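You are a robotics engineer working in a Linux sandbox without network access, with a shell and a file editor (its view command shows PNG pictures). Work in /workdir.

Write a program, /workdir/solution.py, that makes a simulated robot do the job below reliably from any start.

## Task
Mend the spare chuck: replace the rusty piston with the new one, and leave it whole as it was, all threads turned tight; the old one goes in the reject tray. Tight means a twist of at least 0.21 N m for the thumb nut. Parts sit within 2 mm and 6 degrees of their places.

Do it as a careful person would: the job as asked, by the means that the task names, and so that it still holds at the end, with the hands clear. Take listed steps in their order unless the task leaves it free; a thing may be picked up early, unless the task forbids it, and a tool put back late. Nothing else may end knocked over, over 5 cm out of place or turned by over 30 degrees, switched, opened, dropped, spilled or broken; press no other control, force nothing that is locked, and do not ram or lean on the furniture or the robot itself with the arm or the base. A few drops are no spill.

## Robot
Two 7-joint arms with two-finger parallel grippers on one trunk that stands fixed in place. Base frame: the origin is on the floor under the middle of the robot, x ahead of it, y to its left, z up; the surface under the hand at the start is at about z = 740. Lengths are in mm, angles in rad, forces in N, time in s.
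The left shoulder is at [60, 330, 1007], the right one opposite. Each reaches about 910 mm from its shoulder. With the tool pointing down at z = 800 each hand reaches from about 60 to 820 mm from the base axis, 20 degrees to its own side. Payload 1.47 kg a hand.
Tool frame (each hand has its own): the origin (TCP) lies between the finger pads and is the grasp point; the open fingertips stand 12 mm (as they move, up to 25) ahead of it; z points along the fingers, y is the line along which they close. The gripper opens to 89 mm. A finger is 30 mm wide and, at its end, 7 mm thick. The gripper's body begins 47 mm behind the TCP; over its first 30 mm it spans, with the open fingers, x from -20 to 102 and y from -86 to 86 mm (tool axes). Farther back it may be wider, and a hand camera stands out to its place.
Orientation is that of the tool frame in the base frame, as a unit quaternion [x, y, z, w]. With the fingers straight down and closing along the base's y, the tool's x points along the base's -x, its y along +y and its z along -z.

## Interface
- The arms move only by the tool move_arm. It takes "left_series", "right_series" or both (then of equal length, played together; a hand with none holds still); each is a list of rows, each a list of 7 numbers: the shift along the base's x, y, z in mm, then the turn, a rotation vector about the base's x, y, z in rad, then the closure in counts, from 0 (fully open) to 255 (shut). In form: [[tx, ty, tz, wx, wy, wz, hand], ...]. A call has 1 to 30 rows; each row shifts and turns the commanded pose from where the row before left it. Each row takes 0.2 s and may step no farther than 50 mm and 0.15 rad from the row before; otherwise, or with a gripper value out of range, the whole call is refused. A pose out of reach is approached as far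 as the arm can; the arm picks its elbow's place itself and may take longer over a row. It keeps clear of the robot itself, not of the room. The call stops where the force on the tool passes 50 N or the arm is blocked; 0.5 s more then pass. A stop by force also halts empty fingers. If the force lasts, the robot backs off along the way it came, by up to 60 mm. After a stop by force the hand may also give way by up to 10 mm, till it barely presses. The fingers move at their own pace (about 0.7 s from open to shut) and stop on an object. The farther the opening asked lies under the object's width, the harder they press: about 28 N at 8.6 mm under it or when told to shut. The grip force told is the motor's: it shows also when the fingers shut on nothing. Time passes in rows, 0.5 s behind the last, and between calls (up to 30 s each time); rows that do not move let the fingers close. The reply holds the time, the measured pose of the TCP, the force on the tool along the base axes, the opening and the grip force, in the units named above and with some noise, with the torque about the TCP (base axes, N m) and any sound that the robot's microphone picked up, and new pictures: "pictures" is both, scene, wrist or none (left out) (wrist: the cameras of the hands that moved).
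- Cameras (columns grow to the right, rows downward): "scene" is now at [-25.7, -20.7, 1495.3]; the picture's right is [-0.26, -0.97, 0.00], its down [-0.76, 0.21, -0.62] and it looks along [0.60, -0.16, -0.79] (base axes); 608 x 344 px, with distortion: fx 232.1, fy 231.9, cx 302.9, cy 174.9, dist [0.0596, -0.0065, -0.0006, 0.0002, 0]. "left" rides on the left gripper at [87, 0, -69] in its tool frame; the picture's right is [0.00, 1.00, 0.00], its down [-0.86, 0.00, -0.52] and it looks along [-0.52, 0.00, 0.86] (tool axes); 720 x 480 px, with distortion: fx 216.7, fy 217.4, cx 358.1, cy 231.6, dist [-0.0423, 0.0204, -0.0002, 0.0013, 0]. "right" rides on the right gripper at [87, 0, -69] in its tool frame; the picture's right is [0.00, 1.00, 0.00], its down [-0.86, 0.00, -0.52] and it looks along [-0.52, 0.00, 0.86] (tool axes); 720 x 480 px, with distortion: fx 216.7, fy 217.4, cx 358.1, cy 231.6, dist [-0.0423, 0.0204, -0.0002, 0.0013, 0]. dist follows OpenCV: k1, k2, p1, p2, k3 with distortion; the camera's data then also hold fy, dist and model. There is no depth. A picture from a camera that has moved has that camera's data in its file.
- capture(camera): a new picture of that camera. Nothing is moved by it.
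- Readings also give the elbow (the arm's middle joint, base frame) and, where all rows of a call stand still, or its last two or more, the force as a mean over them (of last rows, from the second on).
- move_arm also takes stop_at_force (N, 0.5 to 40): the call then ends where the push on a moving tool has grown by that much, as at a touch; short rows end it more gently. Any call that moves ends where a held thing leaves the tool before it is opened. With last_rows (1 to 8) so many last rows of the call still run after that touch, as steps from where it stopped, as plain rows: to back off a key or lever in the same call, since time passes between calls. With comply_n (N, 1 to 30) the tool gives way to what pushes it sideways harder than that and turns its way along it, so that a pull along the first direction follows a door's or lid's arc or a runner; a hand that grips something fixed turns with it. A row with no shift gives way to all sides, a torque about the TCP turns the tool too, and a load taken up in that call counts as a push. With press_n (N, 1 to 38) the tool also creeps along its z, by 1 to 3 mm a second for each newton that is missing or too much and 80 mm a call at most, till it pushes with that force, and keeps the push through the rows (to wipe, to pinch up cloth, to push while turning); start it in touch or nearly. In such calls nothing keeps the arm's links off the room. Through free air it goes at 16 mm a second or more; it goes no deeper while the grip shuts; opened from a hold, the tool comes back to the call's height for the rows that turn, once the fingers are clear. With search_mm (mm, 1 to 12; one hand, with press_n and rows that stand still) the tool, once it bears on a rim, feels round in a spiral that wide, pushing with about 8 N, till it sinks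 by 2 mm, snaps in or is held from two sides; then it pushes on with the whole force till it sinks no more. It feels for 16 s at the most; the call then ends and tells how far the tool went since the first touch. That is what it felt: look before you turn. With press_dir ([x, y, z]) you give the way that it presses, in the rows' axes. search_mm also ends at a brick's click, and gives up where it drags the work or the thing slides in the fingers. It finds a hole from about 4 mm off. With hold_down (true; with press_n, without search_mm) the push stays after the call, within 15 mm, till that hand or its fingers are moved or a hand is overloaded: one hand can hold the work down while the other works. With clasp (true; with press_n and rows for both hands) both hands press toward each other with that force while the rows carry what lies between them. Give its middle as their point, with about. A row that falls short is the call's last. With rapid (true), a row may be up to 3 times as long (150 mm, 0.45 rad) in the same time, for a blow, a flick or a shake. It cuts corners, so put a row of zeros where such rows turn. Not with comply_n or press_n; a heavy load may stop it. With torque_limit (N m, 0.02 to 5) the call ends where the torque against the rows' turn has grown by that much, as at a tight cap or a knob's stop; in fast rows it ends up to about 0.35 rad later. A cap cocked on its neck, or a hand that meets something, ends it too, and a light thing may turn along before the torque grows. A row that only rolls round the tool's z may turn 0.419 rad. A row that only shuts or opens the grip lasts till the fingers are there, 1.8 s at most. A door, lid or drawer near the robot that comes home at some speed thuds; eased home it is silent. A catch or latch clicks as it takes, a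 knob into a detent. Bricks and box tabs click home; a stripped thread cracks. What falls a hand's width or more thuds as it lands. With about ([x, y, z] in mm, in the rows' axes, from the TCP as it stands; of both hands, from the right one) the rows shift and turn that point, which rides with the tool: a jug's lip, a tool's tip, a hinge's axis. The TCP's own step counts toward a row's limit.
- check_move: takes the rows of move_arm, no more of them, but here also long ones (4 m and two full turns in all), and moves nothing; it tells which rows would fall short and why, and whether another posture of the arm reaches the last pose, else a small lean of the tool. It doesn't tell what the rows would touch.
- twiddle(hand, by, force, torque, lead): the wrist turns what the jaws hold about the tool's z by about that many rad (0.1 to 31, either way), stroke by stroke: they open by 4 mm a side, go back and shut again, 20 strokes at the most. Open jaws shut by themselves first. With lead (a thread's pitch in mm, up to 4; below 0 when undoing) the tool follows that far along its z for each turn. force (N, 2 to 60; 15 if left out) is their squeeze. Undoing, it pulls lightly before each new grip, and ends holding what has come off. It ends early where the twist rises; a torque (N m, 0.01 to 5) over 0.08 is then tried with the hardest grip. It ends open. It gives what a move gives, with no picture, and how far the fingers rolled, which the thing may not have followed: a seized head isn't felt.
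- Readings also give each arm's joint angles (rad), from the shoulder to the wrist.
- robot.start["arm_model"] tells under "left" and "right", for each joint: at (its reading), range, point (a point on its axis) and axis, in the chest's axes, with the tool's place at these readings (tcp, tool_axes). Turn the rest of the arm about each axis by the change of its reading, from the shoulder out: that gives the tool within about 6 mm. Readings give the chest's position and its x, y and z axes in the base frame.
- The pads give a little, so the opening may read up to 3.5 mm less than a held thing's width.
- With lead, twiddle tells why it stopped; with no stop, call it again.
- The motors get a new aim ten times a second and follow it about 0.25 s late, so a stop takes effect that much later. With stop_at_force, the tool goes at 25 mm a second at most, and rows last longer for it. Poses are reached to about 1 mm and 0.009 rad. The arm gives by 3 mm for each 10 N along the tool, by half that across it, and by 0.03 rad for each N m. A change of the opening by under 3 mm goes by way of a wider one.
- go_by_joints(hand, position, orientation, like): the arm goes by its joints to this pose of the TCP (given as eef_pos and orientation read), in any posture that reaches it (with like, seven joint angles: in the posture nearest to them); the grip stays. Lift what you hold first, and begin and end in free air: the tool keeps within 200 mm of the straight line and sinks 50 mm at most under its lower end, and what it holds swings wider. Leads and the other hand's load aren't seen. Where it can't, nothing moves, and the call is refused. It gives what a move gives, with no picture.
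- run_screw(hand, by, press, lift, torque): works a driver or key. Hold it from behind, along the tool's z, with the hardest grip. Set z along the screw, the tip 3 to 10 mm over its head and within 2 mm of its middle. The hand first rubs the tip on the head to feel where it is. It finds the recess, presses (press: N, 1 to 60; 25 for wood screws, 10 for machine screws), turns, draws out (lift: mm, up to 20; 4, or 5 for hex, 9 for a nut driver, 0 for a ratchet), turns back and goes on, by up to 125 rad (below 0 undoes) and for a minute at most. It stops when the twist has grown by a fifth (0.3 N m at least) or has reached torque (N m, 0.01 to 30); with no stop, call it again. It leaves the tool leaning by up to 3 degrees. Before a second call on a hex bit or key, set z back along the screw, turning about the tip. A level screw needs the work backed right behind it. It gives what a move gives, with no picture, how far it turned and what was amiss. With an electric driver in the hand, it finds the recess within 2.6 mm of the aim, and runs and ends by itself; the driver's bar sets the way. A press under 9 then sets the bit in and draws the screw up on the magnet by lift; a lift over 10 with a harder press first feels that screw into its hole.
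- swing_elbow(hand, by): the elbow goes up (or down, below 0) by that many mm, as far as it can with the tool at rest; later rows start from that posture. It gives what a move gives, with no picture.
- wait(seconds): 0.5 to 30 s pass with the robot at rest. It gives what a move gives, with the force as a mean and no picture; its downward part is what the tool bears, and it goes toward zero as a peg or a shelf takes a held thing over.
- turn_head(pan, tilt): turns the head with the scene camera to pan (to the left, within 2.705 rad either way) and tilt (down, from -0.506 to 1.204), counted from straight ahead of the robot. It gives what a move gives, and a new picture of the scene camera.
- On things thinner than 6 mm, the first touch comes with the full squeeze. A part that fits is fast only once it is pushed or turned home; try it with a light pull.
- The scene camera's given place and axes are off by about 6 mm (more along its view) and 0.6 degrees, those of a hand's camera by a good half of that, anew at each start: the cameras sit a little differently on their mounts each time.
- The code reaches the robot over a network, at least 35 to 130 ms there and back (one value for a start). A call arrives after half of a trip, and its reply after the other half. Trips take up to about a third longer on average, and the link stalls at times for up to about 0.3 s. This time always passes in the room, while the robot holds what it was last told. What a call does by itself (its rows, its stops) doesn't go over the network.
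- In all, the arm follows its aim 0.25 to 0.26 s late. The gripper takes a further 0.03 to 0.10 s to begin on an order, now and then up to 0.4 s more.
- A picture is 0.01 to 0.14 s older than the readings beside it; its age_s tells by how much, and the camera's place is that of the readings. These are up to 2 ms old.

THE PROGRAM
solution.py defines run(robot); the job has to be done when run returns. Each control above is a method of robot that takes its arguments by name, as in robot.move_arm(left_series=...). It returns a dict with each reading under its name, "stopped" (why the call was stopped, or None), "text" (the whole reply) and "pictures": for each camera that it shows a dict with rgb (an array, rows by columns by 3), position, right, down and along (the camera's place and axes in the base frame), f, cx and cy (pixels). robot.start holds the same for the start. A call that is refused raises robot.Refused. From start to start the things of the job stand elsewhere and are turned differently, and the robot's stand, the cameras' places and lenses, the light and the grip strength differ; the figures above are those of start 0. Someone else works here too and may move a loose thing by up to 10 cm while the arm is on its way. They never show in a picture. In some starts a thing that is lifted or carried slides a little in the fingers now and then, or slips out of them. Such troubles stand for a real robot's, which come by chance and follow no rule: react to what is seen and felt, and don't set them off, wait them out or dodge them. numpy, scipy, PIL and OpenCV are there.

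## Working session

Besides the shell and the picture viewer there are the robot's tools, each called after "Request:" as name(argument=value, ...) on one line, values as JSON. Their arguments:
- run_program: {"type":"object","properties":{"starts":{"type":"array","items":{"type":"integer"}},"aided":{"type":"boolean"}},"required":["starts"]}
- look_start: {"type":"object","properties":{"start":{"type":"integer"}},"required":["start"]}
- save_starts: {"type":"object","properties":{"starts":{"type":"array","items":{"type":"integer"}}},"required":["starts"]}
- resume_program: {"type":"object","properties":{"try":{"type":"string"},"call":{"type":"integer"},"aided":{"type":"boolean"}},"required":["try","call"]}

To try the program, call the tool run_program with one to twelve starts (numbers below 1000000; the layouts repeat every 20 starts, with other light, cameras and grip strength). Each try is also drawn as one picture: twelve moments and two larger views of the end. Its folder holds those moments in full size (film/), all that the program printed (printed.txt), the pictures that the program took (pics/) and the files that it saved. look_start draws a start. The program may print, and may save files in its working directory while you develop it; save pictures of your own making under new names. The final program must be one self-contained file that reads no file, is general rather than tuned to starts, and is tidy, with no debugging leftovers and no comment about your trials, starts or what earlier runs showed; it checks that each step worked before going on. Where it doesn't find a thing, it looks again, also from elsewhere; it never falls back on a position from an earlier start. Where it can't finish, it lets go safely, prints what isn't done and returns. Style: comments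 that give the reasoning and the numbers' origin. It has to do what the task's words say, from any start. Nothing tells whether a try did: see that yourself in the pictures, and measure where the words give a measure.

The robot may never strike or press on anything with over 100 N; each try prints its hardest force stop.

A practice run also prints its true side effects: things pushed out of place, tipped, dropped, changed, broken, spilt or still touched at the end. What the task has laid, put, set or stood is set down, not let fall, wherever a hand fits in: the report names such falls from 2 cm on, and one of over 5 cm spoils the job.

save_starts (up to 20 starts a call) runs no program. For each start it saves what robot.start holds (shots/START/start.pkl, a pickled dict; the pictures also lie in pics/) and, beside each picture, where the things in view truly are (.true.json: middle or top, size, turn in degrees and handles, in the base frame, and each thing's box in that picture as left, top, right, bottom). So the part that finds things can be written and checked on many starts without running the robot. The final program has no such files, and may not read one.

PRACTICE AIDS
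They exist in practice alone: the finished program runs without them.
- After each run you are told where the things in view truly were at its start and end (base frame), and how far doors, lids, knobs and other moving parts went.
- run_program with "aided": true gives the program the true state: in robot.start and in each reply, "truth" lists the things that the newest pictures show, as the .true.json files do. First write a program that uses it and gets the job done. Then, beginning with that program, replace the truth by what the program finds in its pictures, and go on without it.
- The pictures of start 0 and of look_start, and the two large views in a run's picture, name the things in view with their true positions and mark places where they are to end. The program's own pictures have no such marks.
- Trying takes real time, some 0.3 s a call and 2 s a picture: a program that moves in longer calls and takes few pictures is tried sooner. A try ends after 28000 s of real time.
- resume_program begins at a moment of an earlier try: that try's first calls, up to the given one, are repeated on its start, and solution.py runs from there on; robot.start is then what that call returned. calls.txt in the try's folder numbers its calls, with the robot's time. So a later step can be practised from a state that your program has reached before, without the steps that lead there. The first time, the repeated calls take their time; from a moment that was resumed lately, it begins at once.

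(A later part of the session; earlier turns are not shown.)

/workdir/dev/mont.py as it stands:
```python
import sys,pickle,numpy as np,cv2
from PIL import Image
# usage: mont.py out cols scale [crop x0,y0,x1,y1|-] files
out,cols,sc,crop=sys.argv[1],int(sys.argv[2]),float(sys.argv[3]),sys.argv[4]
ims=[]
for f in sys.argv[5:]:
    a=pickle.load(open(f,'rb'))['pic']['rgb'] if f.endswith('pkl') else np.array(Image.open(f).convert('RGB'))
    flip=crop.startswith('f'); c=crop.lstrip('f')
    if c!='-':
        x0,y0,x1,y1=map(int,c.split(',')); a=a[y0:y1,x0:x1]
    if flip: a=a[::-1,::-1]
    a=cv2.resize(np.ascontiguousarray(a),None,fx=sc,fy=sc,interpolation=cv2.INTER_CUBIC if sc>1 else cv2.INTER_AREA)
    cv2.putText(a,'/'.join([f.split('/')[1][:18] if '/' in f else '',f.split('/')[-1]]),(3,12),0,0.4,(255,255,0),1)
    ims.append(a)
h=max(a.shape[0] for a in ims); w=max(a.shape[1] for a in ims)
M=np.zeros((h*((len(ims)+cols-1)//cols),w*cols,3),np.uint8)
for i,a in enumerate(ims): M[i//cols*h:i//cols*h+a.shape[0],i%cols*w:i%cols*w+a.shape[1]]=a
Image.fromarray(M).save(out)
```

```bash
cd /workdir; cat runs/005_start0/printed.txt | head -30
```

```text
[ 100.    0. -150.] [0. 0. 0.] 5 0 t 3.2 err [ 0.4 -0.3  1. ] [ 0.     0.    -0.002] [0.489, -0.08, 0.037, -2.752] None
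[0. 0. 0.] [0. 0. 0.] 1 0 t 3.9 err [-0.3 -0.1  0.8] [ 0.    -0.002 -0.002] [0.49, -0.08, 0.035, -2.752] None
[0. 0. 0.] [0. 0. 0.] 1 0 t 4.9 err [-0.3 -0.2  0.8] [ 0.    -0.002 -0.002] [0.49, -0.08, 0.035, -2.752] None
[0. 0. 0.] [0. 0. 0.] 1 5 t 6.7 err [-0.3 -0.2  0.8] [ 0.    -0.002 -0.002] [0.49, -0.08, 0.035, -2.752] None
[  0.   0. -20.] [0. 0. 0.] 2 2 t 8.0 err [-0.3 -0.4  1.5] [ 0.    -0.002 -0.002] [0.485, -0.075, 0.037, -2.752] None
[0. 0. 0.] [0. 0. 0.] 1 0 t 8.8 err [-0.3 -0.4  1.6] [ 0.    -0.002 -0.002] [0.485, -0.075, 0.037, -2.752] None
[ 0.  0. 20.] [0. 0. 0.] 2 2 t 10.2 err [-0.3  0.6  0.8] [ 0.    -0.002 -0.002] [0.482, -0.073, 0.031, -2.751] None
[0. 0. 0.] [0. 0. 0.] 1 0 t 11.0 err [-0.3  0.6  0.7] [ 0.    -0.002 -0.002] [0.482, -0.073, 0.031, -2.751] None
[20.  0.  0.] [0. 0. 0.] 2 2 t 12.4 err [-0.3  0.6  0.1] [ 0.    -0.002 -0.002] [0.464, -0.072, 0.035, -2.768] None
[0. 0. 0.] [0. 0. 0.] 1 0 t 13.2 err [-0.5  0.6  0.3] [ 0.    -0.002 -0.002] [0.464, -0.072, 0.035, -2.768] None
[-20.   0.   0.] [0. 0. 0.] 2 2 t 14.6 err [ 0.1 -0.4 -0.1] [ 0.    -0.002 -0.002] [0.475, -0.065, 0.028, -2.749] None
[0. 0. 0.] [0. 0. 0.] 1 0 t 15.3 err [ 0.2 -0.3 -0.1] [ 0.    -0.002 -0.002] [0.475, -0.065, 0.028, -2.749] None
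[ 0. 20.  0.] [0. 0. 0.] 2 2 t 16.7 err [-0.1 -0.3 -0.4] [ 0.    -0.002 -0.002] [0.447, -0.072, 0.03, -2.784] None
[0. 0. 0.] [0. 0. 0.] 1 0 t 17.5 err [-0.1 -0.3 -0.5] [ 0.    -0.002 -0.002] [0.447, -0.072, 0.03, -2.784] None
[  0. -20.   0.] [0. 0. 0.] 2 2 t 18.9 err [-0.2  0.3  0.4] [ 0.    -0.002 -0.002] [0.468, -0.058, 0.024, -2.747] None
[0. 0. 0.] [0. 0. 0.] 1 0 t 19.7 err [-0.2  0.4  0.5] [ 0.    -0.002 -0.002] [0.468, -0.058, 0.026, -2.747] None
[0.3 0.  0. ] [0. 0. 0.] 1 1 t 20.6 err [-0.5  0.4  0.4] [ 0.    -0.002 -0.002] [0.468, -0.058, 0.026, -2.747] None
[0.3 0.  0. ] [0. 0. 0.] 1 1 t 21.6 err [0.5 0.2 0.3] [ 0.    -0.002 -0.002] [0.468, -0.058, 0.026, -2.747] None
[0.3 0.  0. ] [0. 0. 0.] 1 1 t 22.6 err [0.1 0.2 0.3] [ 0.    -0.002 -0.002] [0.468, -0.058, 0.026, -2.747] None
[0.3 0.  0. ] [0. 0. 0.] 1 1 t 23.6 err [-0.2  0.2  0.3] [ 0.    -0.002 -0.002] [0.468, -0.058, 0.026, -2.747] None
[0.3 0.  0. ] [0. 0. 0.] 1 1 t 24.6 err [-0.5  0.2  0.3] [ 0.    -0.002 -0.002] [0.468, -0.058, 0.026, -2.747] None
[0.3 0.  0. ] [0. 0. 0.] 1 1 t 25.5 err [-0.8  0.2  0.3] [ 0.    -0.002 -0.002] [0.468, -0.058, 0.026, -2.747] None
[-0.3  0.   0. ] [0. 0. 0.] 1 1 t 26.5 err [-0.4  0.2  0.3] [ 0.    -0.002 -0.002] [0.468, -0.058, 0.026, -2.747] None
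[-0.3  0.   0. ] [0. 0. 0.] 1 1 t 27.5 err [-0.2  0.2  0.3] [ 0.    -0.002 -0.002] [0.468, -0.058, 0.026, -2.747] None
[-0.3  0.   0. ] [0. 0. 0.] 1 1 t 28.5 err [0.1 0.2 0.3] [ 0.    -0.002 -0.002] [0.468, -0.058, 0.026, -2.747] None
[-0.3  0.   0. ] [0. 0. 0.] 1 1 t 29.4 err [ 0.2  0.2 -0.8] [ 0.    -0.002 -0.002] [0.468, -0.058, 0.026, -2.747] None
[-0.3  0.   0. ] [0. 0. 0.] 1 1 t 30.4 err [-0.3  0.5 -0.6] [ 0.    -0.002 -0.002] [0.468, -0.058, 0.024, -2.747] None
[-0.3  0.   0. ] [0. 0. 0.] 1 1 t 31.4 err [ 0.   0.5 -0.7] [ 0.    -0.002 -0.002] [0.468, -0.058, 0.024, -2.747] None
[ 0.  0. -2.] [0. 0. 0.] 1 1 t 32.4 err [-0.2  0.6  0.4] [ 0.    -0.002 -0.002] [0.466, -0.058, 0.024, -2.747] None
[ 0.  0. -2.] [0. 0. 0.] 1 1 t 33.4 err [-0.4 -0.1 -0.2] [ 0.    -0.002 -0.002] [0.468, -0.056, 0.024, -2.745] None
```

```bash
cd /workdir; cat > dev/lib1.py <<'E'
import numpy as np, cv2, pickle, time
from scipy.spatial.transform import Rotation as Rot
DOWN = Rot.from_quat([0,1,0,0])
def yaw(a,pitch=0): return Rot.from_rotvec([0,0,a])*Rot.from_rotvec([0,pitch,0])*DOWN
def V(*a): return np.array(a,float)
class Arm:
    def __init__(s, robot, h):
        s.r=robot; s.h=h; s.last=robot.start; s.p=s.pos.copy()
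        s.g=(1-s.last[h+'_opening']/88.8)*255 if s.last[h+'_grip_force']<2 else 255
        s.g=float(np.clip(s.g,0,255))
        rv=(s.rot*DOWN.inv()).as_euler('ZYX'); s.yaw=rv[0]; s.R=s.rot
        if h=='left' and s.yaw<-0.6: s.yaw+=2*np.pi
    @property
    def pos(s): return np.array(s.last[s.h+'_eef_pos'],float)
    @property
    def rot(s): return Rot.from_quat(s.last[s.h+'_orientation'])
    def call(s,name,**k):
        r=getattr(s.r,name)(**k)
        if 'left_eef_pos' in r: s.last=r
        ex={k:v for k,v in r.items() if not k.startswith(('left','right','chest','head','stopped')) and k not in('text','pictures','truth','time','taken')}
        if ex: print('   >>',ex)
        return r
    def rows(s,rows,**k):
        while rows:
            r=s.call('move_arm',**{s.h+'_series':[[float(x) for x in w] for w in rows[:30]]},**k); rows=rows[30:]
            if r['stopped']: break
        return r
    def go(s,p=None,a=None,pitch=0,open=None,step=40,still=0,**k):
        if open is not None: s.g=float(np.clip((1-open/88.8)*255,0,255))
        p=s.p if p is None else np.array(p,float); d=p-s.p
        a0=s.yaw; a=a0 if a is None else a
        e=(s.R*DOWN.inv()).as_euler('ZYX'); p0=e[1]
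        n=int(max(1,np.ceil(np.linalg.norm(d)/step),np.ceil(np.hypot(a-a0,pitch-p0)/0.13)))
        rows=[]
        for i in range(1,n+1):
            R=yaw(a0+(a-a0)*i/n,p0+(pitch-p0)*i/n); rows.append([*(d/n),*(R*s.R.inv()).as_rotvec(),s.g]); s.R=R
        s.yaw=a
        r=s.rows(rows+[[0]*6+[s.g]]*still,**k)
        if r['stopped'] and np.linalg.norm(d)>0:
            u=d/np.linalg.norm(d); s.p=s.p+u*((s.pos-s.p)@u)
        else: s.p=p
        return r
    def by(s,d,**k): return s.go(s.p+np.array(d,float),**k)
    def roll(s,ang,dz=0,rate=0.41,still=0,**k):
        n=int(np.ceil(abs(ang)/rate))
        r=s.rows([[0,0,dz/n,0,0,ang/n,s.g]]*n+[[0]*6+[s.g]]*still,**k)
        if r['stopped']:
            m=(s.rot*DOWN.inv()).as_euler('ZYX')[0]
            done=(m-s.yaw-ang/2+np.pi)%(2*np.pi)-np.pi+ang/2
            dz*=done/ang; ang=done
        s.yaw+=ang; s.R=Rot.from_rotvec([0,0,ang])*s.R; s.p=s.p+[0,0,dz]
        return r
    def grip(s,w,still=0): 
        s.g=float(np.clip((1-w/88.8)*255,0,255)); return s.rows([[0]*6+[s.g]]*(1+still))
    def settle(s,p,tol=0.45,n=4):
        p=np.array(p,float)
        for i in range(n):
            e=p-s.pos
            if np.hypot(*e[:2])<tol and abs(e[2])<0.9: break
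            s.by(e*0.7)
    def show(s,tag=''):
        r=s.last; h=s.h
        print(tag,'t',r['time'],r[h+'_eef_pos'],np.round((s.rot*DOWN.inv()).as_euler('ZYX'),3),'F',r.get(h+'_mean force',r[h+'_wrist_force']),'M',r[h+'_moment'],'op',r[h+'_opening'],r[h+'_grip_force'],'J7',r[h+'_joint angles'][6],(r['stopped'] or '')[:70])
    def snap(s,tag,only=None):
        r=s.r.capture(camera=s.h)
        pickle.dump({'pic':r['pictures'][s.h],'state':{k:v for k,v in s.last.items() if k not in('pictures','arm_model')},'truth':r.get('truth')},open(f'snap_{tag}.pkl','wb'))
        for t in r['truth'] if isinstance(r['truth'],list) else r['truth']['things']:
            if 'centre' in t and only and only in t['name']: print('    ',t['name'],t['centre'],t['size'],t['yaw'],t['tilt'],t['foot_top_z'])
        return r
E
cat dev/lib1.py > solution.py; cat >> solution.py <<'E'
def run(robot):
    L=Arm(robot,'left'); R=Arm(robot,'right')
    R.go([350,-350,1050])
    for k,(y,park) in enumerate([(60,(470,60)),(-60,(470,0))]):
        L.go([610,y,860],-0.2,open=42); L.go([610,y,817.5]); L.settle([610,y,817.5]); L.show('at nut')
        for i in range(10):
            L.grip(20); L.show('grip')
            if i==0:
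                for j in range(4):
                    L.roll(0.04,rate=0.02); L.show('  break')
            L.roll(5.7-L.yaw,dz=(5.7-L.yaw)*1.25/2/np.pi,still=2); L.show('turned')
            if i>=4:
                p=L.p.copy(); r=L.by([0,0,5],step=1,stop_at_force=5); L.show('  pull')
                if not r['stopped']: break
                L.go(p)
            L.grip(38); L.roll(-0.2-L.yaw)
        L.go([610,y,850]); L.roll(-L.yaw); L.snap(f'nutheld{k}','nut')
        L.call('wait',seconds=1); L.show('held')
        L.go([*park,850]); L.go([*park,775]); L.by([0,0,-12],step=1,stop_at_force=3); L.show('down'); L.grip(45); L.go([*park,800]); L.snap(f'nutpark{k}','nut'); L.go([*park,850])
    L.go([610,0,850],0,open=88); L.snap('cov0')
    L.go([610,0,850],np.pi/2,open=88); L.snap('cov1')
    L.go([610,0,804],open=70); L.settle([610,0,804]); L.call('wait',seconds=1); L.show('empty'); L.grip(0); L.show('cover'); L.snap('cov2','cover')
    L.by([0,0,35],step=3,stop_at_force=12); L.call('wait',seconds=1); L.show('lifted'); L.snap('cov3',' ')
    L.go([560,220,845]); L.go([560,220,772]);  L.by([0,0,-15],step=1,stop_at_force=4); L.show('down'); L.grip(70); L.go([560,220,850],open=88); L.snap('cov4','cover')
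    L.go([610,0,850]); L.snap('spr1',' ');L.go([610,0,850],0); L.snap('spr0'); L.go([610,0,825],0); L.snap('spr2')
E
```

```text
(no output)
```

Request:
run_program(starts=[0], aided=true)

```text
start 0: the program ran to its end; ended at 215 s after 123 calls; force stops 0; side effects: none; picture: runs/006_start0/film.png
truly, at the start (base frame, mm): new piston middle [527.0, -99.0, 764.0], turned -76.0 degrees; chuck cover middle [610.0, 0.0, 791.0], turned -90.0 degrees; thumb nut middle [610.0, 60.0, 799.0], turned -90.0 degrees; thumb nut middle [610.0, -60.0, 799.0], turned -90.0 degrees; rusty piston middle [610.0, 0.0, 784.0], turned -90.0 degrees; reject tray top [585.0, -250.0, 744.0], turned -90.0 degrees; reject tray middle [585.0, -250.0, 752.0], turned -90.0 degrees; leaflet middle [834.0, 51.0, 873.0], turned -77.0 degrees
truly, at the end (base frame, mm): new piston middle [527.0, -99.0, 764.0], turned -76.0 degrees; disc spring pack middle [610.0, 0.0, 783.0], turned -90.0 degrees; chuck cover middle [560.0, 220.0, 751.0], turned -90.0 degrees; thumb nut middle [471.0, 60.0, 749.0], turned 146.0 degrees; thumb nut middle [471.0, 0.0, 749.0], turned 145.0 degrees; rusty piston middle [610.0, 0.0, 784.0], turned -90.0 degrees; reject tray top [585.0, -250.0, 744.0], turned -90.0 degrees; leaflet middle [834.0, 51.0, 873.0], turned -77.0 degrees; reject tray middle [585.0, -250.0, 752.0], turned -90.0 degrees
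op 29.6 24.2 J7 2.806 
  pull t 170.5 [608.9, -59.8, 830.9] [-0.58  -0.002 -0.001] F [0.5, -0.2, -0.9] M [0.02, -0.01, -0.01] op 29.6 23.8 J7 2.808 
     thumb nut [471.0, 60.0, 749.0] [30.0, 30.0, 19.0] 146.0 0 [740.0, 759.0]
     thumb nut [610.0, -60.0, 833.0] [30.0, 30.0, 19.0] 145.0 0 [823.0, 842.0]
held t 176.6 [609.4, -59.4, 850.9] [ 0.006 -0.004 -0.   ] F [-0.07, 0.03, -0.73] M [0.01, -0.01, -0.02] op 29.6 24.1 J7 -2.557 
down t 181.7 [470.2, 0.4, 767.3] [ 0.006 -0.004 -0.   ] F [0.8, -0.2, -0.2] M [0.02, 0.02, 0.02] op 29.6 24.1 J7 -2.505 stopped in row 10 (left hand): the force on the tool changed by as muc
     thumb nut [471.0, 60.0, 749.0] [30.0, 30.0, 19.0] 146.0 0 [740.0, 759.0]
     thumb nut [471.0, 0.0, 749.0] [30.0, 30.0, 19.0] 145.0 0 [740.0, 759.0]
empty t 193.5 [609.9, -0.2, 804.1] [1.574e+00 4.000e-03 1.000e-03] F [-0.06, -0.15, -0.03] M [0.01, 0.01, -0.04] op 69.6 0.0 J7 -1.197 
cover t 195.2 [610.0, -0.2, 804.2] [1.574 0.003 0.   ] F [-0.08, 0.2, 0.51] M [0.01, 0.06, 0.0] op 54.0 28.0 J7 -1.199 
     chuck cover [610.0, 0.0, 791.0] [160.0, 54.0, 23.0] -90.0 0 [780.0, 803.0]
lifted t 199.9 [609.6, 0.5, 839.8] [1.574e+00 4.000e-03 1.000e-03] F [0.15, -0.06, -2.48] M [-0.01, 0.02, -0.01] op 54.0 28.0 J7 -1.201 
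     new piston [527.0, -99.0, 764.0] [44.0, 44.0, 47.0] -76.0 0 [740.0, 787.0]
     chuck cover [610.0, 0.0, 827.0] [160.0, 54.0, 23.0] -90.0 0 [816.0, 838.0]
     thumb nut [471.0, 60.0, 749.0] [30.0, 30.0, 19.0] 146.0 0 [740.0, 759.0]
     thumb nut [471.0, 0.0, 749.0] [30.0, 30.0, 19.0] 145.0 0 [740.0, 759.0]
     reject tray [585.0, -250.0, 752.0] [150.0, 110.0, 25.0] -90.0 0 [740.0, 765.0]
down t 205.4 [559.9, 220.1, 763.9] [1.574e+00 4.000e-03 1.000e-03] F [0.0, 0.5, -2.0] M [-0.02, 0.02, 0.0] op 54.0 27.5 J7 -1.595 stopped in row 10 (left hand): the force on the tool changed by as muc
     chuck cover [560.0, 220.0, 751.0] [160.0, 54.0, 23.0] -90.0 0 [740.0, 763.0]
     new piston [527.0, -99.0, 764.0] [44.0, 44.0, 47.0] -76.0 0 [740.0, 787.0]
     disc spring pack [610.0, 0.0, 783.0] [33.0, 33.0, 22.0] -90.0 0 [772.0, 794.0]
     chuck cover [560.0, 220.0, 751.0] [160.0, 54.0, 23.0] -90.0 0 [740.0, 763.0]
     thumb nut [471.0, 60.0, 749.0] [30.0, 30.0, 19.0] 146.0 0 [740.0, 759.0]
     thumb nut [471.0, 0.0, 749.0] [30.0, 30.0, 19.0] 145.0 0 [740.0, 759.0]
     rusty piston [610.0, 0.0, 784.0] [44.0, 44.0, 47.0] -90.0 0 [760.0, 807.0]
     reject tray [585.0, -250.0, 752.0] [150.0, 110.0, 25.0] -90.0 0 [740.0, 765.0]
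```

```bash
cd /workdir; cat runs/006_start0/printed.txt | head -42
```

```text
at nut t 4.3 [610.1, 60.4, 818.1] [-0.202 -0.002  0.   ] F [0.5, -0.7, 0.4] M [-0.03, 0.0, 0.01] op 41.6 0.1 J7 -2.899 
grip t 5.5 [609.8, 59.9, 818.1] [-0.202 -0.002  0.002] F [0.24, 0.45, -0.09] M [0.01, -0.09, -0.01] op 29.2 23.3 J7 -2.897 
  break t 6.5 [609.8, 59.9, 818.1] [-0.164 -0.002  0.002] F [-1.3, 0.1, 1.6] M [-0.05, -0.01, -0.07] op 29.2 23.7 J7 -2.861 
  break t 7.5 [609.8, 59.9, 818.1] [-0.124 -0.002  0.002] F [0.2, 0.3, 0.3] M [0.02, 0.01, -0.08] op 29.2 23.7 J7 -2.826 
  break t 8.7 [609.8, 59.9, 818.1] [-0.084 -0.002  0.002] F [-0.1, 0.5, 2.4] M [0.0, 0.06, -0.05] op 29.2 23.4 J7 -2.801 
  break t 9.6 [609.8, 59.9, 818.1] [-0.036 -0.002  0.002] F [-1.2, -0.4, 3.3] M [0.0, -0.01, -0.02] op 29.2 23.7 J7 -2.756 
turned t 13.6 [609.8, 59.9, 819.2] [-0.58  -0.002  0.001] F [0.06, -0.97, 0.63] M [0.0, -0.02, 0.04] op 29.2 24.1 J7 2.531 
grip t 19.3 [609.8, 59.9, 819.2] [-0.204 -0.004 -0.004] F [0.21, -0.55, -0.1] M [-0.02, 0.01, -0.04] op 29.6 23.1 J7 -2.911 
turned t 23.8 [610.2, 59.7, 820.3] [-0.578 -0.004  0.001] F [2.84, -2.45, -1.21] M [0.0, -0.22, -0.02] op 29.4 27.9 J7 2.536 
grip t 29.5 [609.1, 60.0, 819.7] [-0.2   -0.004  0.004] F [0.01, 0.11, 0.12] M [0.01, -0.01, -0.03] op 29.7 24.5 J7 -2.909 
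turned t 33.5 [609.4, 60.5, 820.7] [-0.578  0.002 -0.001] F [-2.8, 1.93, -0.4] M [-0.01, -0.07, 0.0] op 29.7 23.7 J7 2.529 
grip t 39.0 [609.4, 60.0, 822.6] [-0.204 -0.004  0.   ] F [-0.18, -1.29, 0.34] M [-0.09, -0.01, -0.04] op 29.5 25.3 J7 -2.909 
turned t 43.0 [609.6, 60.2, 823.8] [-0.58  -0.001 -0.002] F [-0.43, -0.51, -0.41] M [-0.03, 0.06, 0.01] op 29.5 25.4 J7 2.527 
grip t 48.5 [609.8, 59.7, 822.9] [-0.202 -0.004  0.002] F [-0.12, -0.78, 0.33] M [-0.05, 0.03, -0.04] op 29.4 23.2 J7 -2.908 
turned t 52.5 [609.8, 60.0, 824.4] [-0.58   0.001  0.002] F [0.01, 0.12, -2.15] M [-0.01, 0.02, -0.03] op 29.4 23.5 J7 2.529 
  pull t 53.7 [609.8, 60.0, 824.4] [-0.58  0.    0.  ] F [0.8, 0.0, -0.9] M [0.0, 0.01, 0.02] op 29.4 23.9 J7 2.529 stopped in row 3 (left hand): the force on the tool changed by as much
grip t 60.4 [610.2, 60.0, 823.1] [-0.2   -0.003 -0.006] F [0.15, -0.75, 0.03] M [-0.04, 0.03, 0.02] op 29.4 23.9 J7 -2.915 
turned t 64.4 [609.8, 60.0, 824.0] [-0.58  -0.004 -0.001] F [-0.62, -0.16, -0.27] M [0.0, 0.04, 0.0] op 29.6 22.0 J7 2.529 
  pull t 65.8 [609.8, 60.0, 824.1] [-0.58  -0.004 -0.001] F [0.5, -0.1, -1.7] M [-0.02, 0.0, -0.01] op 29.6 22.3 J7 2.529 stopped in row 4 (left hand): the force on the tool changed by as much
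grip t 72.1 [609.7, 59.8, 825.1] [-0.2   -0.004  0.002] F [0.26, -0.62, 0.06] M [-0.04, -0.01, -0.02] op 29.4 23.6 J7 -2.908 
turned t 76.0 [609.7, 60.4, 826.4] [-0.582 -0.001 -0.004] F [0.03, -0.6, -0.33] M [0.02, 0.03, 0.03] op 29.4 23.3 J7 2.529 
  pull t 77.7 [609.7, 61.1, 830.4] [-0.582 -0.001 -0.002] F [-0.3, -0.9, 0.0] M [-0.02, -0.01, 0.02] op 29.4 24.9 J7 2.531 
     thumb nut [610.0, 59.0, 832.0] [30.0, 30.0, 19.0] 146.0 0 [822.0, 842.0]
     thumb nut [610.0, -60.0, 799.0] [30.0, 30.0, 19.0] -90.0 0 [790.0, 809.0]
held t 83.5 [609.7, 60.3, 850.1] [ 0.004 -0.002 -0.002] F [0.06, -0.06, -0.62] M [0.03, -0.01, 0.01] op 29.4 24.2 J7 -2.733 
down t 89.5 [470.5, 60.0, 768.1] [ 0.004  0.    -0.002] F [-0.4, -0.3, 0.6] M [0.02, 0.0, -0.04] op 29.4 23.6 J7 -2.602 stopped in row 11 (left hand): the force on the tool changed by as muc
     thumb nut [471.0, 60.0, 749.0] [30.0, 30.0, 19.0] 146.0 0 [740.0, 759.0]
     thumb nut [610.0, -60.0, 799.0] [30.0, 30.0, 19.0] -90.0 0 [790.0, 809.0]
at nut t 96.5 [609.9, -60.0, 817.6] [-0.196  0.     0.   ] F [0.4, 0.3, 0.0] M [0.02, -0.01, 0.01] op 42.2 0.0 J7 -2.737 
grip t 97.4 [610.0, -60.0, 817.7] [-0.196  0.     0.   ] F [-0.15, 0.05, -0.02] M [-0.04, 0.0, 0.04] op 29.3 23.4 J7 -2.737 
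  break t 98.4 [610.0, -60.0, 817.7] [-0.164  0.     0.   ] F [0.7, -0.1, -0.3] M [-0.04, 0.0, -0.1] op 29.3 23.5 J7 -2.705 
  break t 99.4 [610.0, -60.0, 817.7] [-0.122  0.     0.   ] F [-0.8, 1.6, -0.6] M [-0.02, -0.02, -0.06] op 29.3 23.3 J7 -2.665 
  break t 100.4 [610.0, -60.0, 817.7] [-0.076  0.     0.   ] F [2.5, 1.0, 1.2] M [0.0, 0.02, -0.04] op 29.3 23.6 J7 -2.623 
  break t 101.3 [609.9, -60.0, 817.7] [-0.04  -0.002  0.   ] F [3.5, 0.6, 1.3] M [0.04, 0.04, -0.04] op 29.3 23.6 J7 -2.588 
turned t 105.3 [609.8, -60.2, 818.7] [-0.582 -0.004 -0.001] F [3.9, -0.23, -0.11] M [0.02, 0.0, -0.04] op 29.3 23.0 J7 2.806 
grip t 110.9 [609.0, -59.9, 819.7] [-0.2   -0.002 -0.004] F [0.1, -0.41, 0.47] M [-0.04, 0.02, -0.05] op 29.3 22.8 J7 -2.749 
turned t 114.8 [609.6, -59.9, 820.7] [-0.574  0.001  0.002] F [1.95, -0.12, 0.06] M [-0.08, 0.02, 0.03] op 29.3 27.2 J7 2.81 
grip t 120.4 [608.6, -59.9, 820.5] [-0.198  0.     0.   ] F [-0.86, 0.66, 0.37] M [0.02, 0.05, 0.0] op 29.8 24.6 J7 -2.74 
turned t 124.4 [609.0, -59.5, 821.7] [-0.58  -0.001  0.002] F [-0.02, 1.38, -0.14] M [0.0, -0.03, 0.05] op 29.8 24.0 J7 2.801 
grip t 130.1 [609.0, -59.9, 822.2] [-0.196 -0.002  0.   ] F [-0.22, 1.14, 0.49] M [0.02, 0.03, 0.02] op 30.1 25.6 J7 -2.744 
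turned t 134.1 [609.0, -59.6, 823.5] [-0.58   0.001  0.004] F [0.85, 2.23, 0.57] M [-0.04, 0.0, -0.01] op 30.1 25.6 J7 2.805 
grip t 139.8 [608.8, -59.9, 823.7] [-0.196 -0.002  0.004] F [0.22, -0.1, -0.14] M [0.02, -0.03, -0.04] op 29.5 23.7 J7 -2.745 
```

```bash
cd /workdir; D=runs/006_start0; python3 dev/mont.py pics/b.png 3 1.4 f140,100,580,420 $D/snap_{nutheld0,nutpark0,cov0,cov1,cov2,cov3,spr0,spr1,spr2}.pkl
```

```text
(no output)
```

View /workdir/pics/b.png

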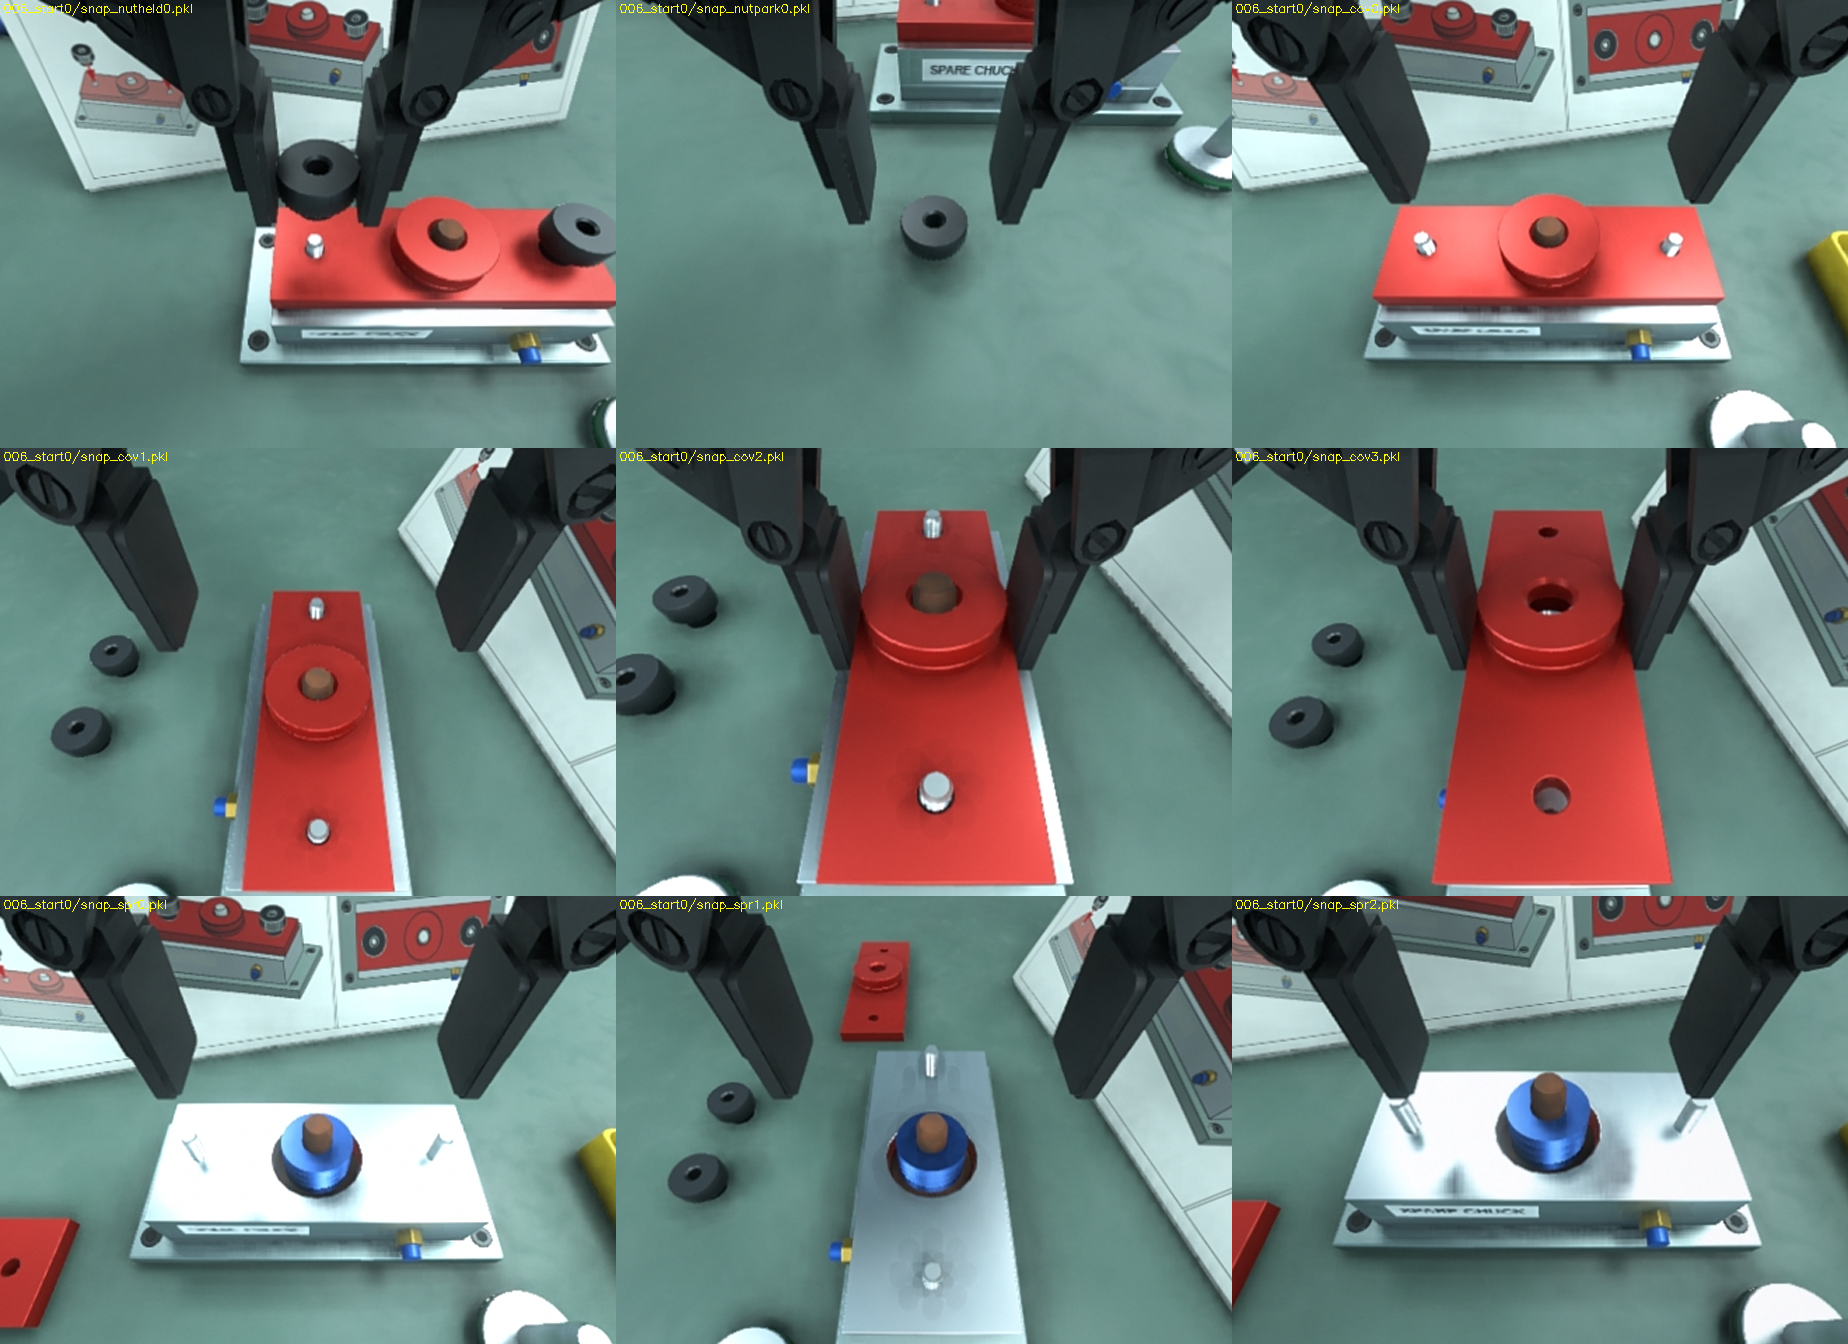

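```bash
cd /workdir; cat dev/lib1.py > solution.py; cat >> solution.py <<'E'
def run(robot):
    L=Arm(robot,'left'); R=Arm(robot,'right')
    L.go([610,0,806],0,open=45); L.settle([610,0,806]); L.grip(0); L.show('spring'); L.snap('s0','spring')
    L.by([0,0,42],step=3,stop_at_force=10); L.call('wait',seconds=1); L.show('lifted'); L.snap('s1','spring')
    L.go([470,120,848]); L.go([470,120,780]); L.by([0,0,-12],step=1,stop_at_force=3); L.show('down'); L.grip(48); L.go([470,120,800]); L.snap('s2','spring')
    L.go([470,120,850]); L.go([400,250,950])
    R.go([610,0,850],0,open=88); R.snap('r0'); R.go([610,0,808],open=30); R.settle([610,0,808]); R.grip(0); R.show('rusty'); R.snap('r1','rusty')
    R.by([0,0,45],step=3,stop_at_force=15); R.call('wait',seconds=1); R.show('lifted'); R.snap('r2','rusty')
    R.go([585,-250,853]); R.go([585,-250,798]); R.by([0,0,-12],step=1,stop_at_force=3); R.show('down'); R.grip(30); R.go([585,-250,850]); R.snap('r3','rusty'); R.go([350,-350,1050])
    L.go([610,0,850],open=88); L.snap('b0'); L.go([527,-99,850]); L.go([527,-99,788],open=30); L.settle([527,-99,788]); L.grip(0); L.show('new'); L.snap('n0','new')
    L.by([0,0,65]); L.go([610,0,853]); L.go([610,0,832]); L.settle([610,0,832]); L.snap('n1','new')
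    L.by([0,0,-28],step=1,stop_at_force=8); L.show('in'); L.snap('n2','new')
    L.grip(30); L.by([0,0,42]); L.snap('n3','new')
    L.go([470,120,850],open=48); L.go([470,120,774]); L.settle([470,120,774]); L.grip(0); L.show('spring'); L.by([0,0,76]); L.go([610,0,850]); L.go([610,0,844]); L.settle([610,0,844]); L.snap('s3','spring')
    L.by([0,0,-42],step=1.5,stop_at_force=6); L.show('in'); L.snap('s4',' '); L.grip(45); L.go([610,0,850]);L.snap('s5')
    L.go([560,220,850],np.pi/2,open=70); L.go([560,220,764]); L.settle([560,220,764]); L.grip(0); L.by([0,0,75]); L.go([610,0,839]); L.go([610,0,834]); L.settle([610,0,834]); L.snap('c0','cover')
    L.by([0,0,-34],step=1.5,stop_at_force=8); L.show('in'); L.snap('c1',' '); L.grip(70); L.go([610,0,850]);
    L.go([471,60,850],0,open=45); L.go([471,60,767.5]); L.settle([471,60,767.5]); L.grip(22); L.show('nut'); L.by([0,0,75]); L.go([610,60,842]); L.roll(5.7); L.go([610,60,830]); L.settle([610,60,830]); L.snap('t0','nut')
    L.by([0,0,-12],step=0.7,stop_at_force=3); L.show('on'); L.snap('t1','nut')
E
```

```text
(no output)
```

Request:
resume_program(try="006_start0", call=123, aided=true)

```text
start 0: the program ran to its end; ended at 346 s after 106 calls; force stops 0; side effects: pc nut1 is still touched; picture: runs/007_start0/film.png
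truly, at the start (base frame, mm): new piston middle [527.0, -99.0, 764.0], turned -76.0 degrees; chuck cover middle [610.0, 0.0, 791.0], turned -90.0 degrees; thumb nut middle [610.0, 60.0, 799.0], turned -90.0 degrees; thumb nut middle [610.0, -60.0, 799.0], turned -90.0 degrees; rusty piston middle [610.0, 0.0, 784.0], turned -90.0 degrees; reject tray top [585.0, -250.0, 744.0], turned -90.0 degrees; reject tray middle [585.0, -250.0, 752.0], turned -90.0 degrees; leaflet middle [834.0, 51.0, 873.0], turned -77.0 degrees
truly, at the end (base frame, mm): new piston middle [610.0, 0.0, 784.0], turned -76.0 degrees; chuck cover middle [610.0, -1.0, 791.0], turned -90.0 degrees; thumb nut middle [610.0, 60.0, 807.0], turned 112.0 degrees; thumb nut middle [471.0, 0.0, 749.0], turned 145.0 degrees; rusty piston middle [586.0, -250.0, 767.0], turned -90.0 degrees; reject tray top [585.0, -250.0, 744.0], turned -90.0 degrees; leaflet middle [834.0, 51.0, 873.0], turned -77.0 degrees; reject tray middle [585.0, -250.0, 752.0], turned -90.0 degrees
 0.004] F [-3.1, 3.2, 4.6] M [0.13, 0.1, 0.03] op 13.9 27.9 J7 -2.615 
     new piston [610.0, 0.0, 783.0] [44.0, 44.0, 47.0] -76.0 0 [760.0, 807.0]
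     new piston [610.0, 0.0, 784.0] [44.0, 44.0, 47.0] -76.0 0 [760.0, 807.0]
spring t 290.1 [469.5, 120.3, 773.3] [-0.006  0.002  0.002] F [-0.12, -0.04, 0.53] M [0.0, -0.03, 0.0] op 32.9 27.3 J7 -2.686 
     disc spring pack [610.0, -1.0, 822.0] [33.0, 33.0, 22.0] -90.0 0 [811.0, 833.0]
in t 303.2 [610.3, -0.8, 805.1] [-0.006  0.     0.002] F [-0.3, 0.0, 0.5] M [0.06, 0.01, 0.02] op 32.9 28.4 J7 -2.608 stopped in row 28 (left hand): the force on the tool changed by as muc
     new piston [610.0, 0.0, 784.0] [44.0, 44.0, 47.0] -76.0 0 [760.0, 807.0]
     disc spring pack [611.0, -1.0, 783.0] [33.0, 33.0, 22.0] -90.0 0 [772.0, 794.0]
     chuck cover [560.0, 220.0, 751.0] [160.0, 54.0, 23.0] -90.0 0 [740.0, 763.0]
     thumb nut [471.0, 60.0, 749.0] [30.0, 30.0, 19.0] 146.0 0 [740.0, 759.0]
     thumb nut [471.0, 0.0, 749.0] [30.0, 30.0, 19.0] 145.0 0 [740.0, 759.0]
     rusty piston [586.0, -250.0, 767.0] [44.0, 44.0, 47.0] -90.0 0 [744.0, 791.0]
     reject tray [585.0, -250.0, 752.0] [150.0, 110.0, 25.0] -90.0 0 [740.0, 765.0]
     chuck cover [610.0, 0.0, 821.0] [160.0, 54.0, 23.0] -90.0 0 [809.0, 833.0]
in t 324.6 [610.4, -0.8, 804.6] [ 1.564  0.003 -0.   ] F [0.4, -0.7, 3.9] M [0.12, 0.18, -0.03] op 53.9 28.1 J7 -1.143 
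     new piston [610.0, 0.0, 784.0] [44.0, 44.0, 47.0] -76.0 0 [760.0, 807.0]
     chuck cover [610.0, -1.0, 791.0] [160.0, 54.0, 23.0] -90.0 0 [780.0, 803.0]
     thumb nut [471.0, 60.0, 749.0] [30.0, 30.0, 19.0] 146.0 0 [740.0, 759.0]
     thumb nut [471.0, 0.0, 749.0] [30.0, 30.0, 19.0] 145.0 0 [740.0, 759.0]
     rusty piston [586.0, -250.0, 767.0] [44.0, 44.0, 47.0] -90.0 0 [744.0, 791.0]
     reject tray [585.0, -250.0, 752.0] [150.0, 110.0, 25.0] -90.0 0 [740.0, 765.0]
nut t 334.0 [471.1, 59.8, 767.0] [-0.004  0.002 -0.   ] F [-0.15, -0.13, 0.07] M [-0.01, 0.0, 0.02] op 29.7 20.0 J7 -2.56 
     thumb nut [609.0, 60.0, 813.0] [30.0, 30.0, 19.0] 113.0 0 [804.0, 823.0]
     thumb nut [471.0, 0.0, 749.0] [30.0, 30.0, 19.0] 145.0 0 [740.0, 759.0]
on t 346.1 [610.2, 59.7, 824.5] [-0.582  0.     0.   ] F [2.0, -0.4, -0.6] M [0.02, -0.04, -0.02] op 29.7 20.1 J7 2.566 stopped in row 8 (left hand): the force on the tool changed by as much
     thumb nut [610.0, 60.0, 807.0] [30.0, 30.0, 19.0] 112.0 0 [797.0, 817.0]
     thumb nut [471.0, 0.0, 749.0] [30.0, 30.0, 19.0] 145.0 0 [740.0, 759.0]
```

```bash
cd /workdir; ls runs; D=$(ls -d runs/007*); head -24 $D/printed.txt;  python3 dev/mont.py pics/b.png 4 1.4 f200,140,520,400 $D/snap_{s0,s1,s2,r0,r2,r3,b0,n0,n1,n3,s3,t0}.pkl
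```

```text
002_start1
003_start0
004_start0
005_start0
006_start0
007_start0
spring t 218.2 [610.1, -0.3, 806.6] [-0.004 -0.002  0.002] F [0.05, -0.12, 0.19] M [0.01, -0.02, 0.0] op 32.8 27.6 J7 -2.632 
     disc spring pack [610.0, 0.0, 783.0] [33.0, 33.0, 22.0] -90.0 0 [772.0, 794.0]
lifted t 223.2 [609.4, -0.5, 848.3] [-0.004 -0.002  0.002] F [0.24, -0.01, -0.96] M [0.01, 0.01, 0.0] op 32.8 27.4 J7 -2.625 
     disc spring pack [609.0, 0.0, 825.0] [33.0, 33.0, 22.0] -90.0 0 [814.0, 836.0]
down t 228.2 [470.3, 120.0, 774.8] [-0.004  0.002  0.002] F [0.1, -0.6, 0.3] M [-0.01, -0.02, 0.0] op 32.8 28.1 J7 -2.702 stopped in row 7 (left hand): the force on the tool changed by as much
     disc spring pack [470.0, 120.0, 751.0] [33.0, 33.0, 22.0] -90.0 0 [740.0, 762.0]
rusty t 242.2 [609.0, -0.3, 808.8] [0.    0.002 0.   ] F [0.27, 0.01, 0.13] M [-0.01, -0.01, 0.0] op 13.8 28.5 J7 -2.162 
     rusty piston [610.0, 0.0, 784.0] [44.0, 44.0, 47.0] -90.0 0 [760.0, 807.0]
lifted t 247.4 [609.8, -0.5, 854.0] [0.    0.002 0.   ] F [0.04, 0.11, -1.6] M [0.02, 0.04, -0.02] op 13.8 28.0 J7 -2.182 
     rusty piston [611.0, 0.0, 828.0] [44.0, 44.0, 47.0] -90.0 0 [805.0, 852.0]
down t 252.7 [585.8, -250.2, 792.9] [0.    0.002 0.   ] F [0.3, 0.8, -0.5] M [0.0, 0.02, -0.02] op 13.8 28.2 J7 -2.423 stopped in row 8 (right hand): the force on the tool changed by as muc
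     rusty piston [586.0, -250.0, 767.0] [44.0, 44.0, 47.0] -90.0 0 [744.0, 791.0]
new t 266.4 [527.3, -99.1, 788.1] [-0.004  0.006  0.006] F [0.17, -0.05, 0.11] M [0.0, 0.0, 0.0] op 13.9 27.8 J7 -2.403 
     new piston [527.0, -99.0, 764.0] [44.0, 44.0, 47.0] -76.0 0 [740.0, 787.0]
     new piston [610.0, 0.0, 807.0] [44.0, 44.0, 47.0] -76.0 0 [784.0, 831.0]
in t 278.6 [610.2, -0.4, 808.2] [-0.004  0.004  0.004] F [-3.1, 3.2, 4.6] M [0.13, 0.1, 0.03] op 13.9 27.9 J7 -2.615 
     new piston [610.0, 0.0, 783.0] [44.0, 44.0, 47.0] -76.0 0 [760.0, 807.0]
     new piston [610.0, 0.0, 784.0] [44.0, 44.0, 47.0] -76.0 0 [760.0, 807.0]
spring t 290.1 [469.5, 120.3, 773.3] [-0.006  0.002  0.002] F [-0.12, -0.04, 0.53] M [0.0, -0.03, 0.0] op 32.9 27.3 J7 -2.686 
     disc spring pack [610.0, -1.0, 822.0] [33.0, 33.0, 22.0] -90.0 0 [811.0, 833.0]
in t 303.2 [610.3, -0.8, 805.1] [-0.006  0.     0.002] F [-0.3, 0.0, 0.5] M [0.06, 0.01, 0.02] op 32.9 28.4 J7 -2.608 stopped in row 28 (left hand): the force on the tool changed by as muc
     new piston [610.0, 0.0, 784.0] [44.0, 44.0, 47.0] -76.0 0 [760.0, 807.0]
     disc spring pack [611.0, -1.0, 783.0] [33.0, 33.0, 22.0] -90.0 0 [772.0, 794.0]
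     chuck cover [560.0, 220.0, 751.0] [160.0, 54.0, 23.0] -90.0 0 [740.0, 763.0]
```

View /workdir/pics/b.png

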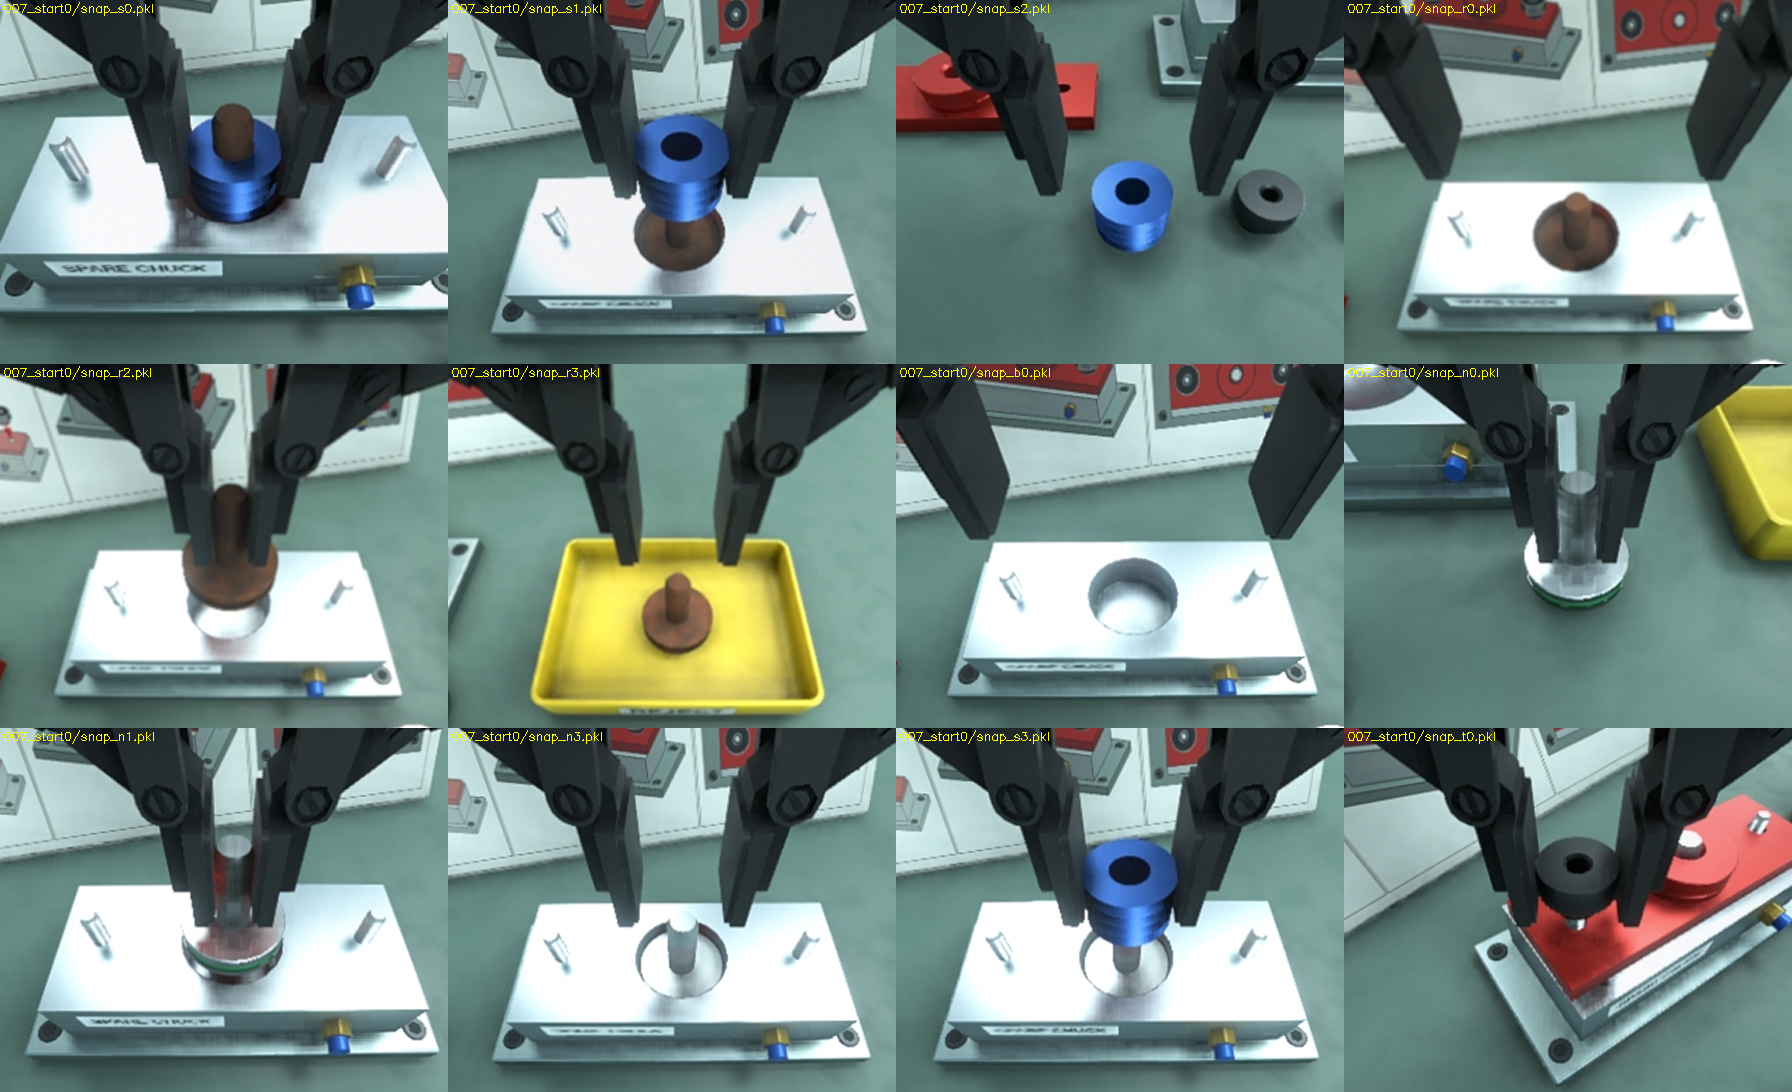

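```bash
cd /workdir; head -2 runs/007_start0/calls.txt; tail -2 runs/007_start0/calls.txt; cat dev/lib1.py > solution.py; cat >> solution.py <<'E'
def mz(L,n=4):
    v=[]
    for i in range(n):
        v.append(L.call('wait',seconds=0.5)['left_moment'][2])
    return v
def run(robot):
    L=Arm(robot,'left'); L.yaw=5.7
    print(mz(L))
    for i in range(9):
        L.grip(26); L.show('grip')
        r=L.roll(-5.9,dz=-5.9*1.25/2/np.pi,rate=0.41 if i<5 else 0.2,torque_limit=0.12); L.show('turned'); L.snap('x','nut')
        if r['stopped']: print(r['stopped']); break
        L.grip(38); L.roll(5.7-L.yaw)
    print(mz(L))
    L.grip(38); L.roll(5.7-L.yaw); print(mz(L))
    for w in (27,25,22):
        L.grip(w); L.show('grip')
        for j in range(4):
            L.roll(-0.04,rate=0.02); L.show('   t'); print(mz(L,2))
        L.snap('x','nut'); L.grip(38)
    L.grip(0)
    for tl in (0.2,0.3,0.4,0.5,0.7,1.0):
        L.grip(38); L.grip(0)
        y=L.yaw; r=L.roll(-0.4,rate=0.02,torque_limit=tl); L.show(f'tl {tl} {L.yaw-y:.3f}'); print(mz(L,2)); L.snap('x','nut')
E
```

```text
1 1.6 s move_arm
2 3.4 s move_arm
228 346.1 s move_arm
229 346.2 s capture
```

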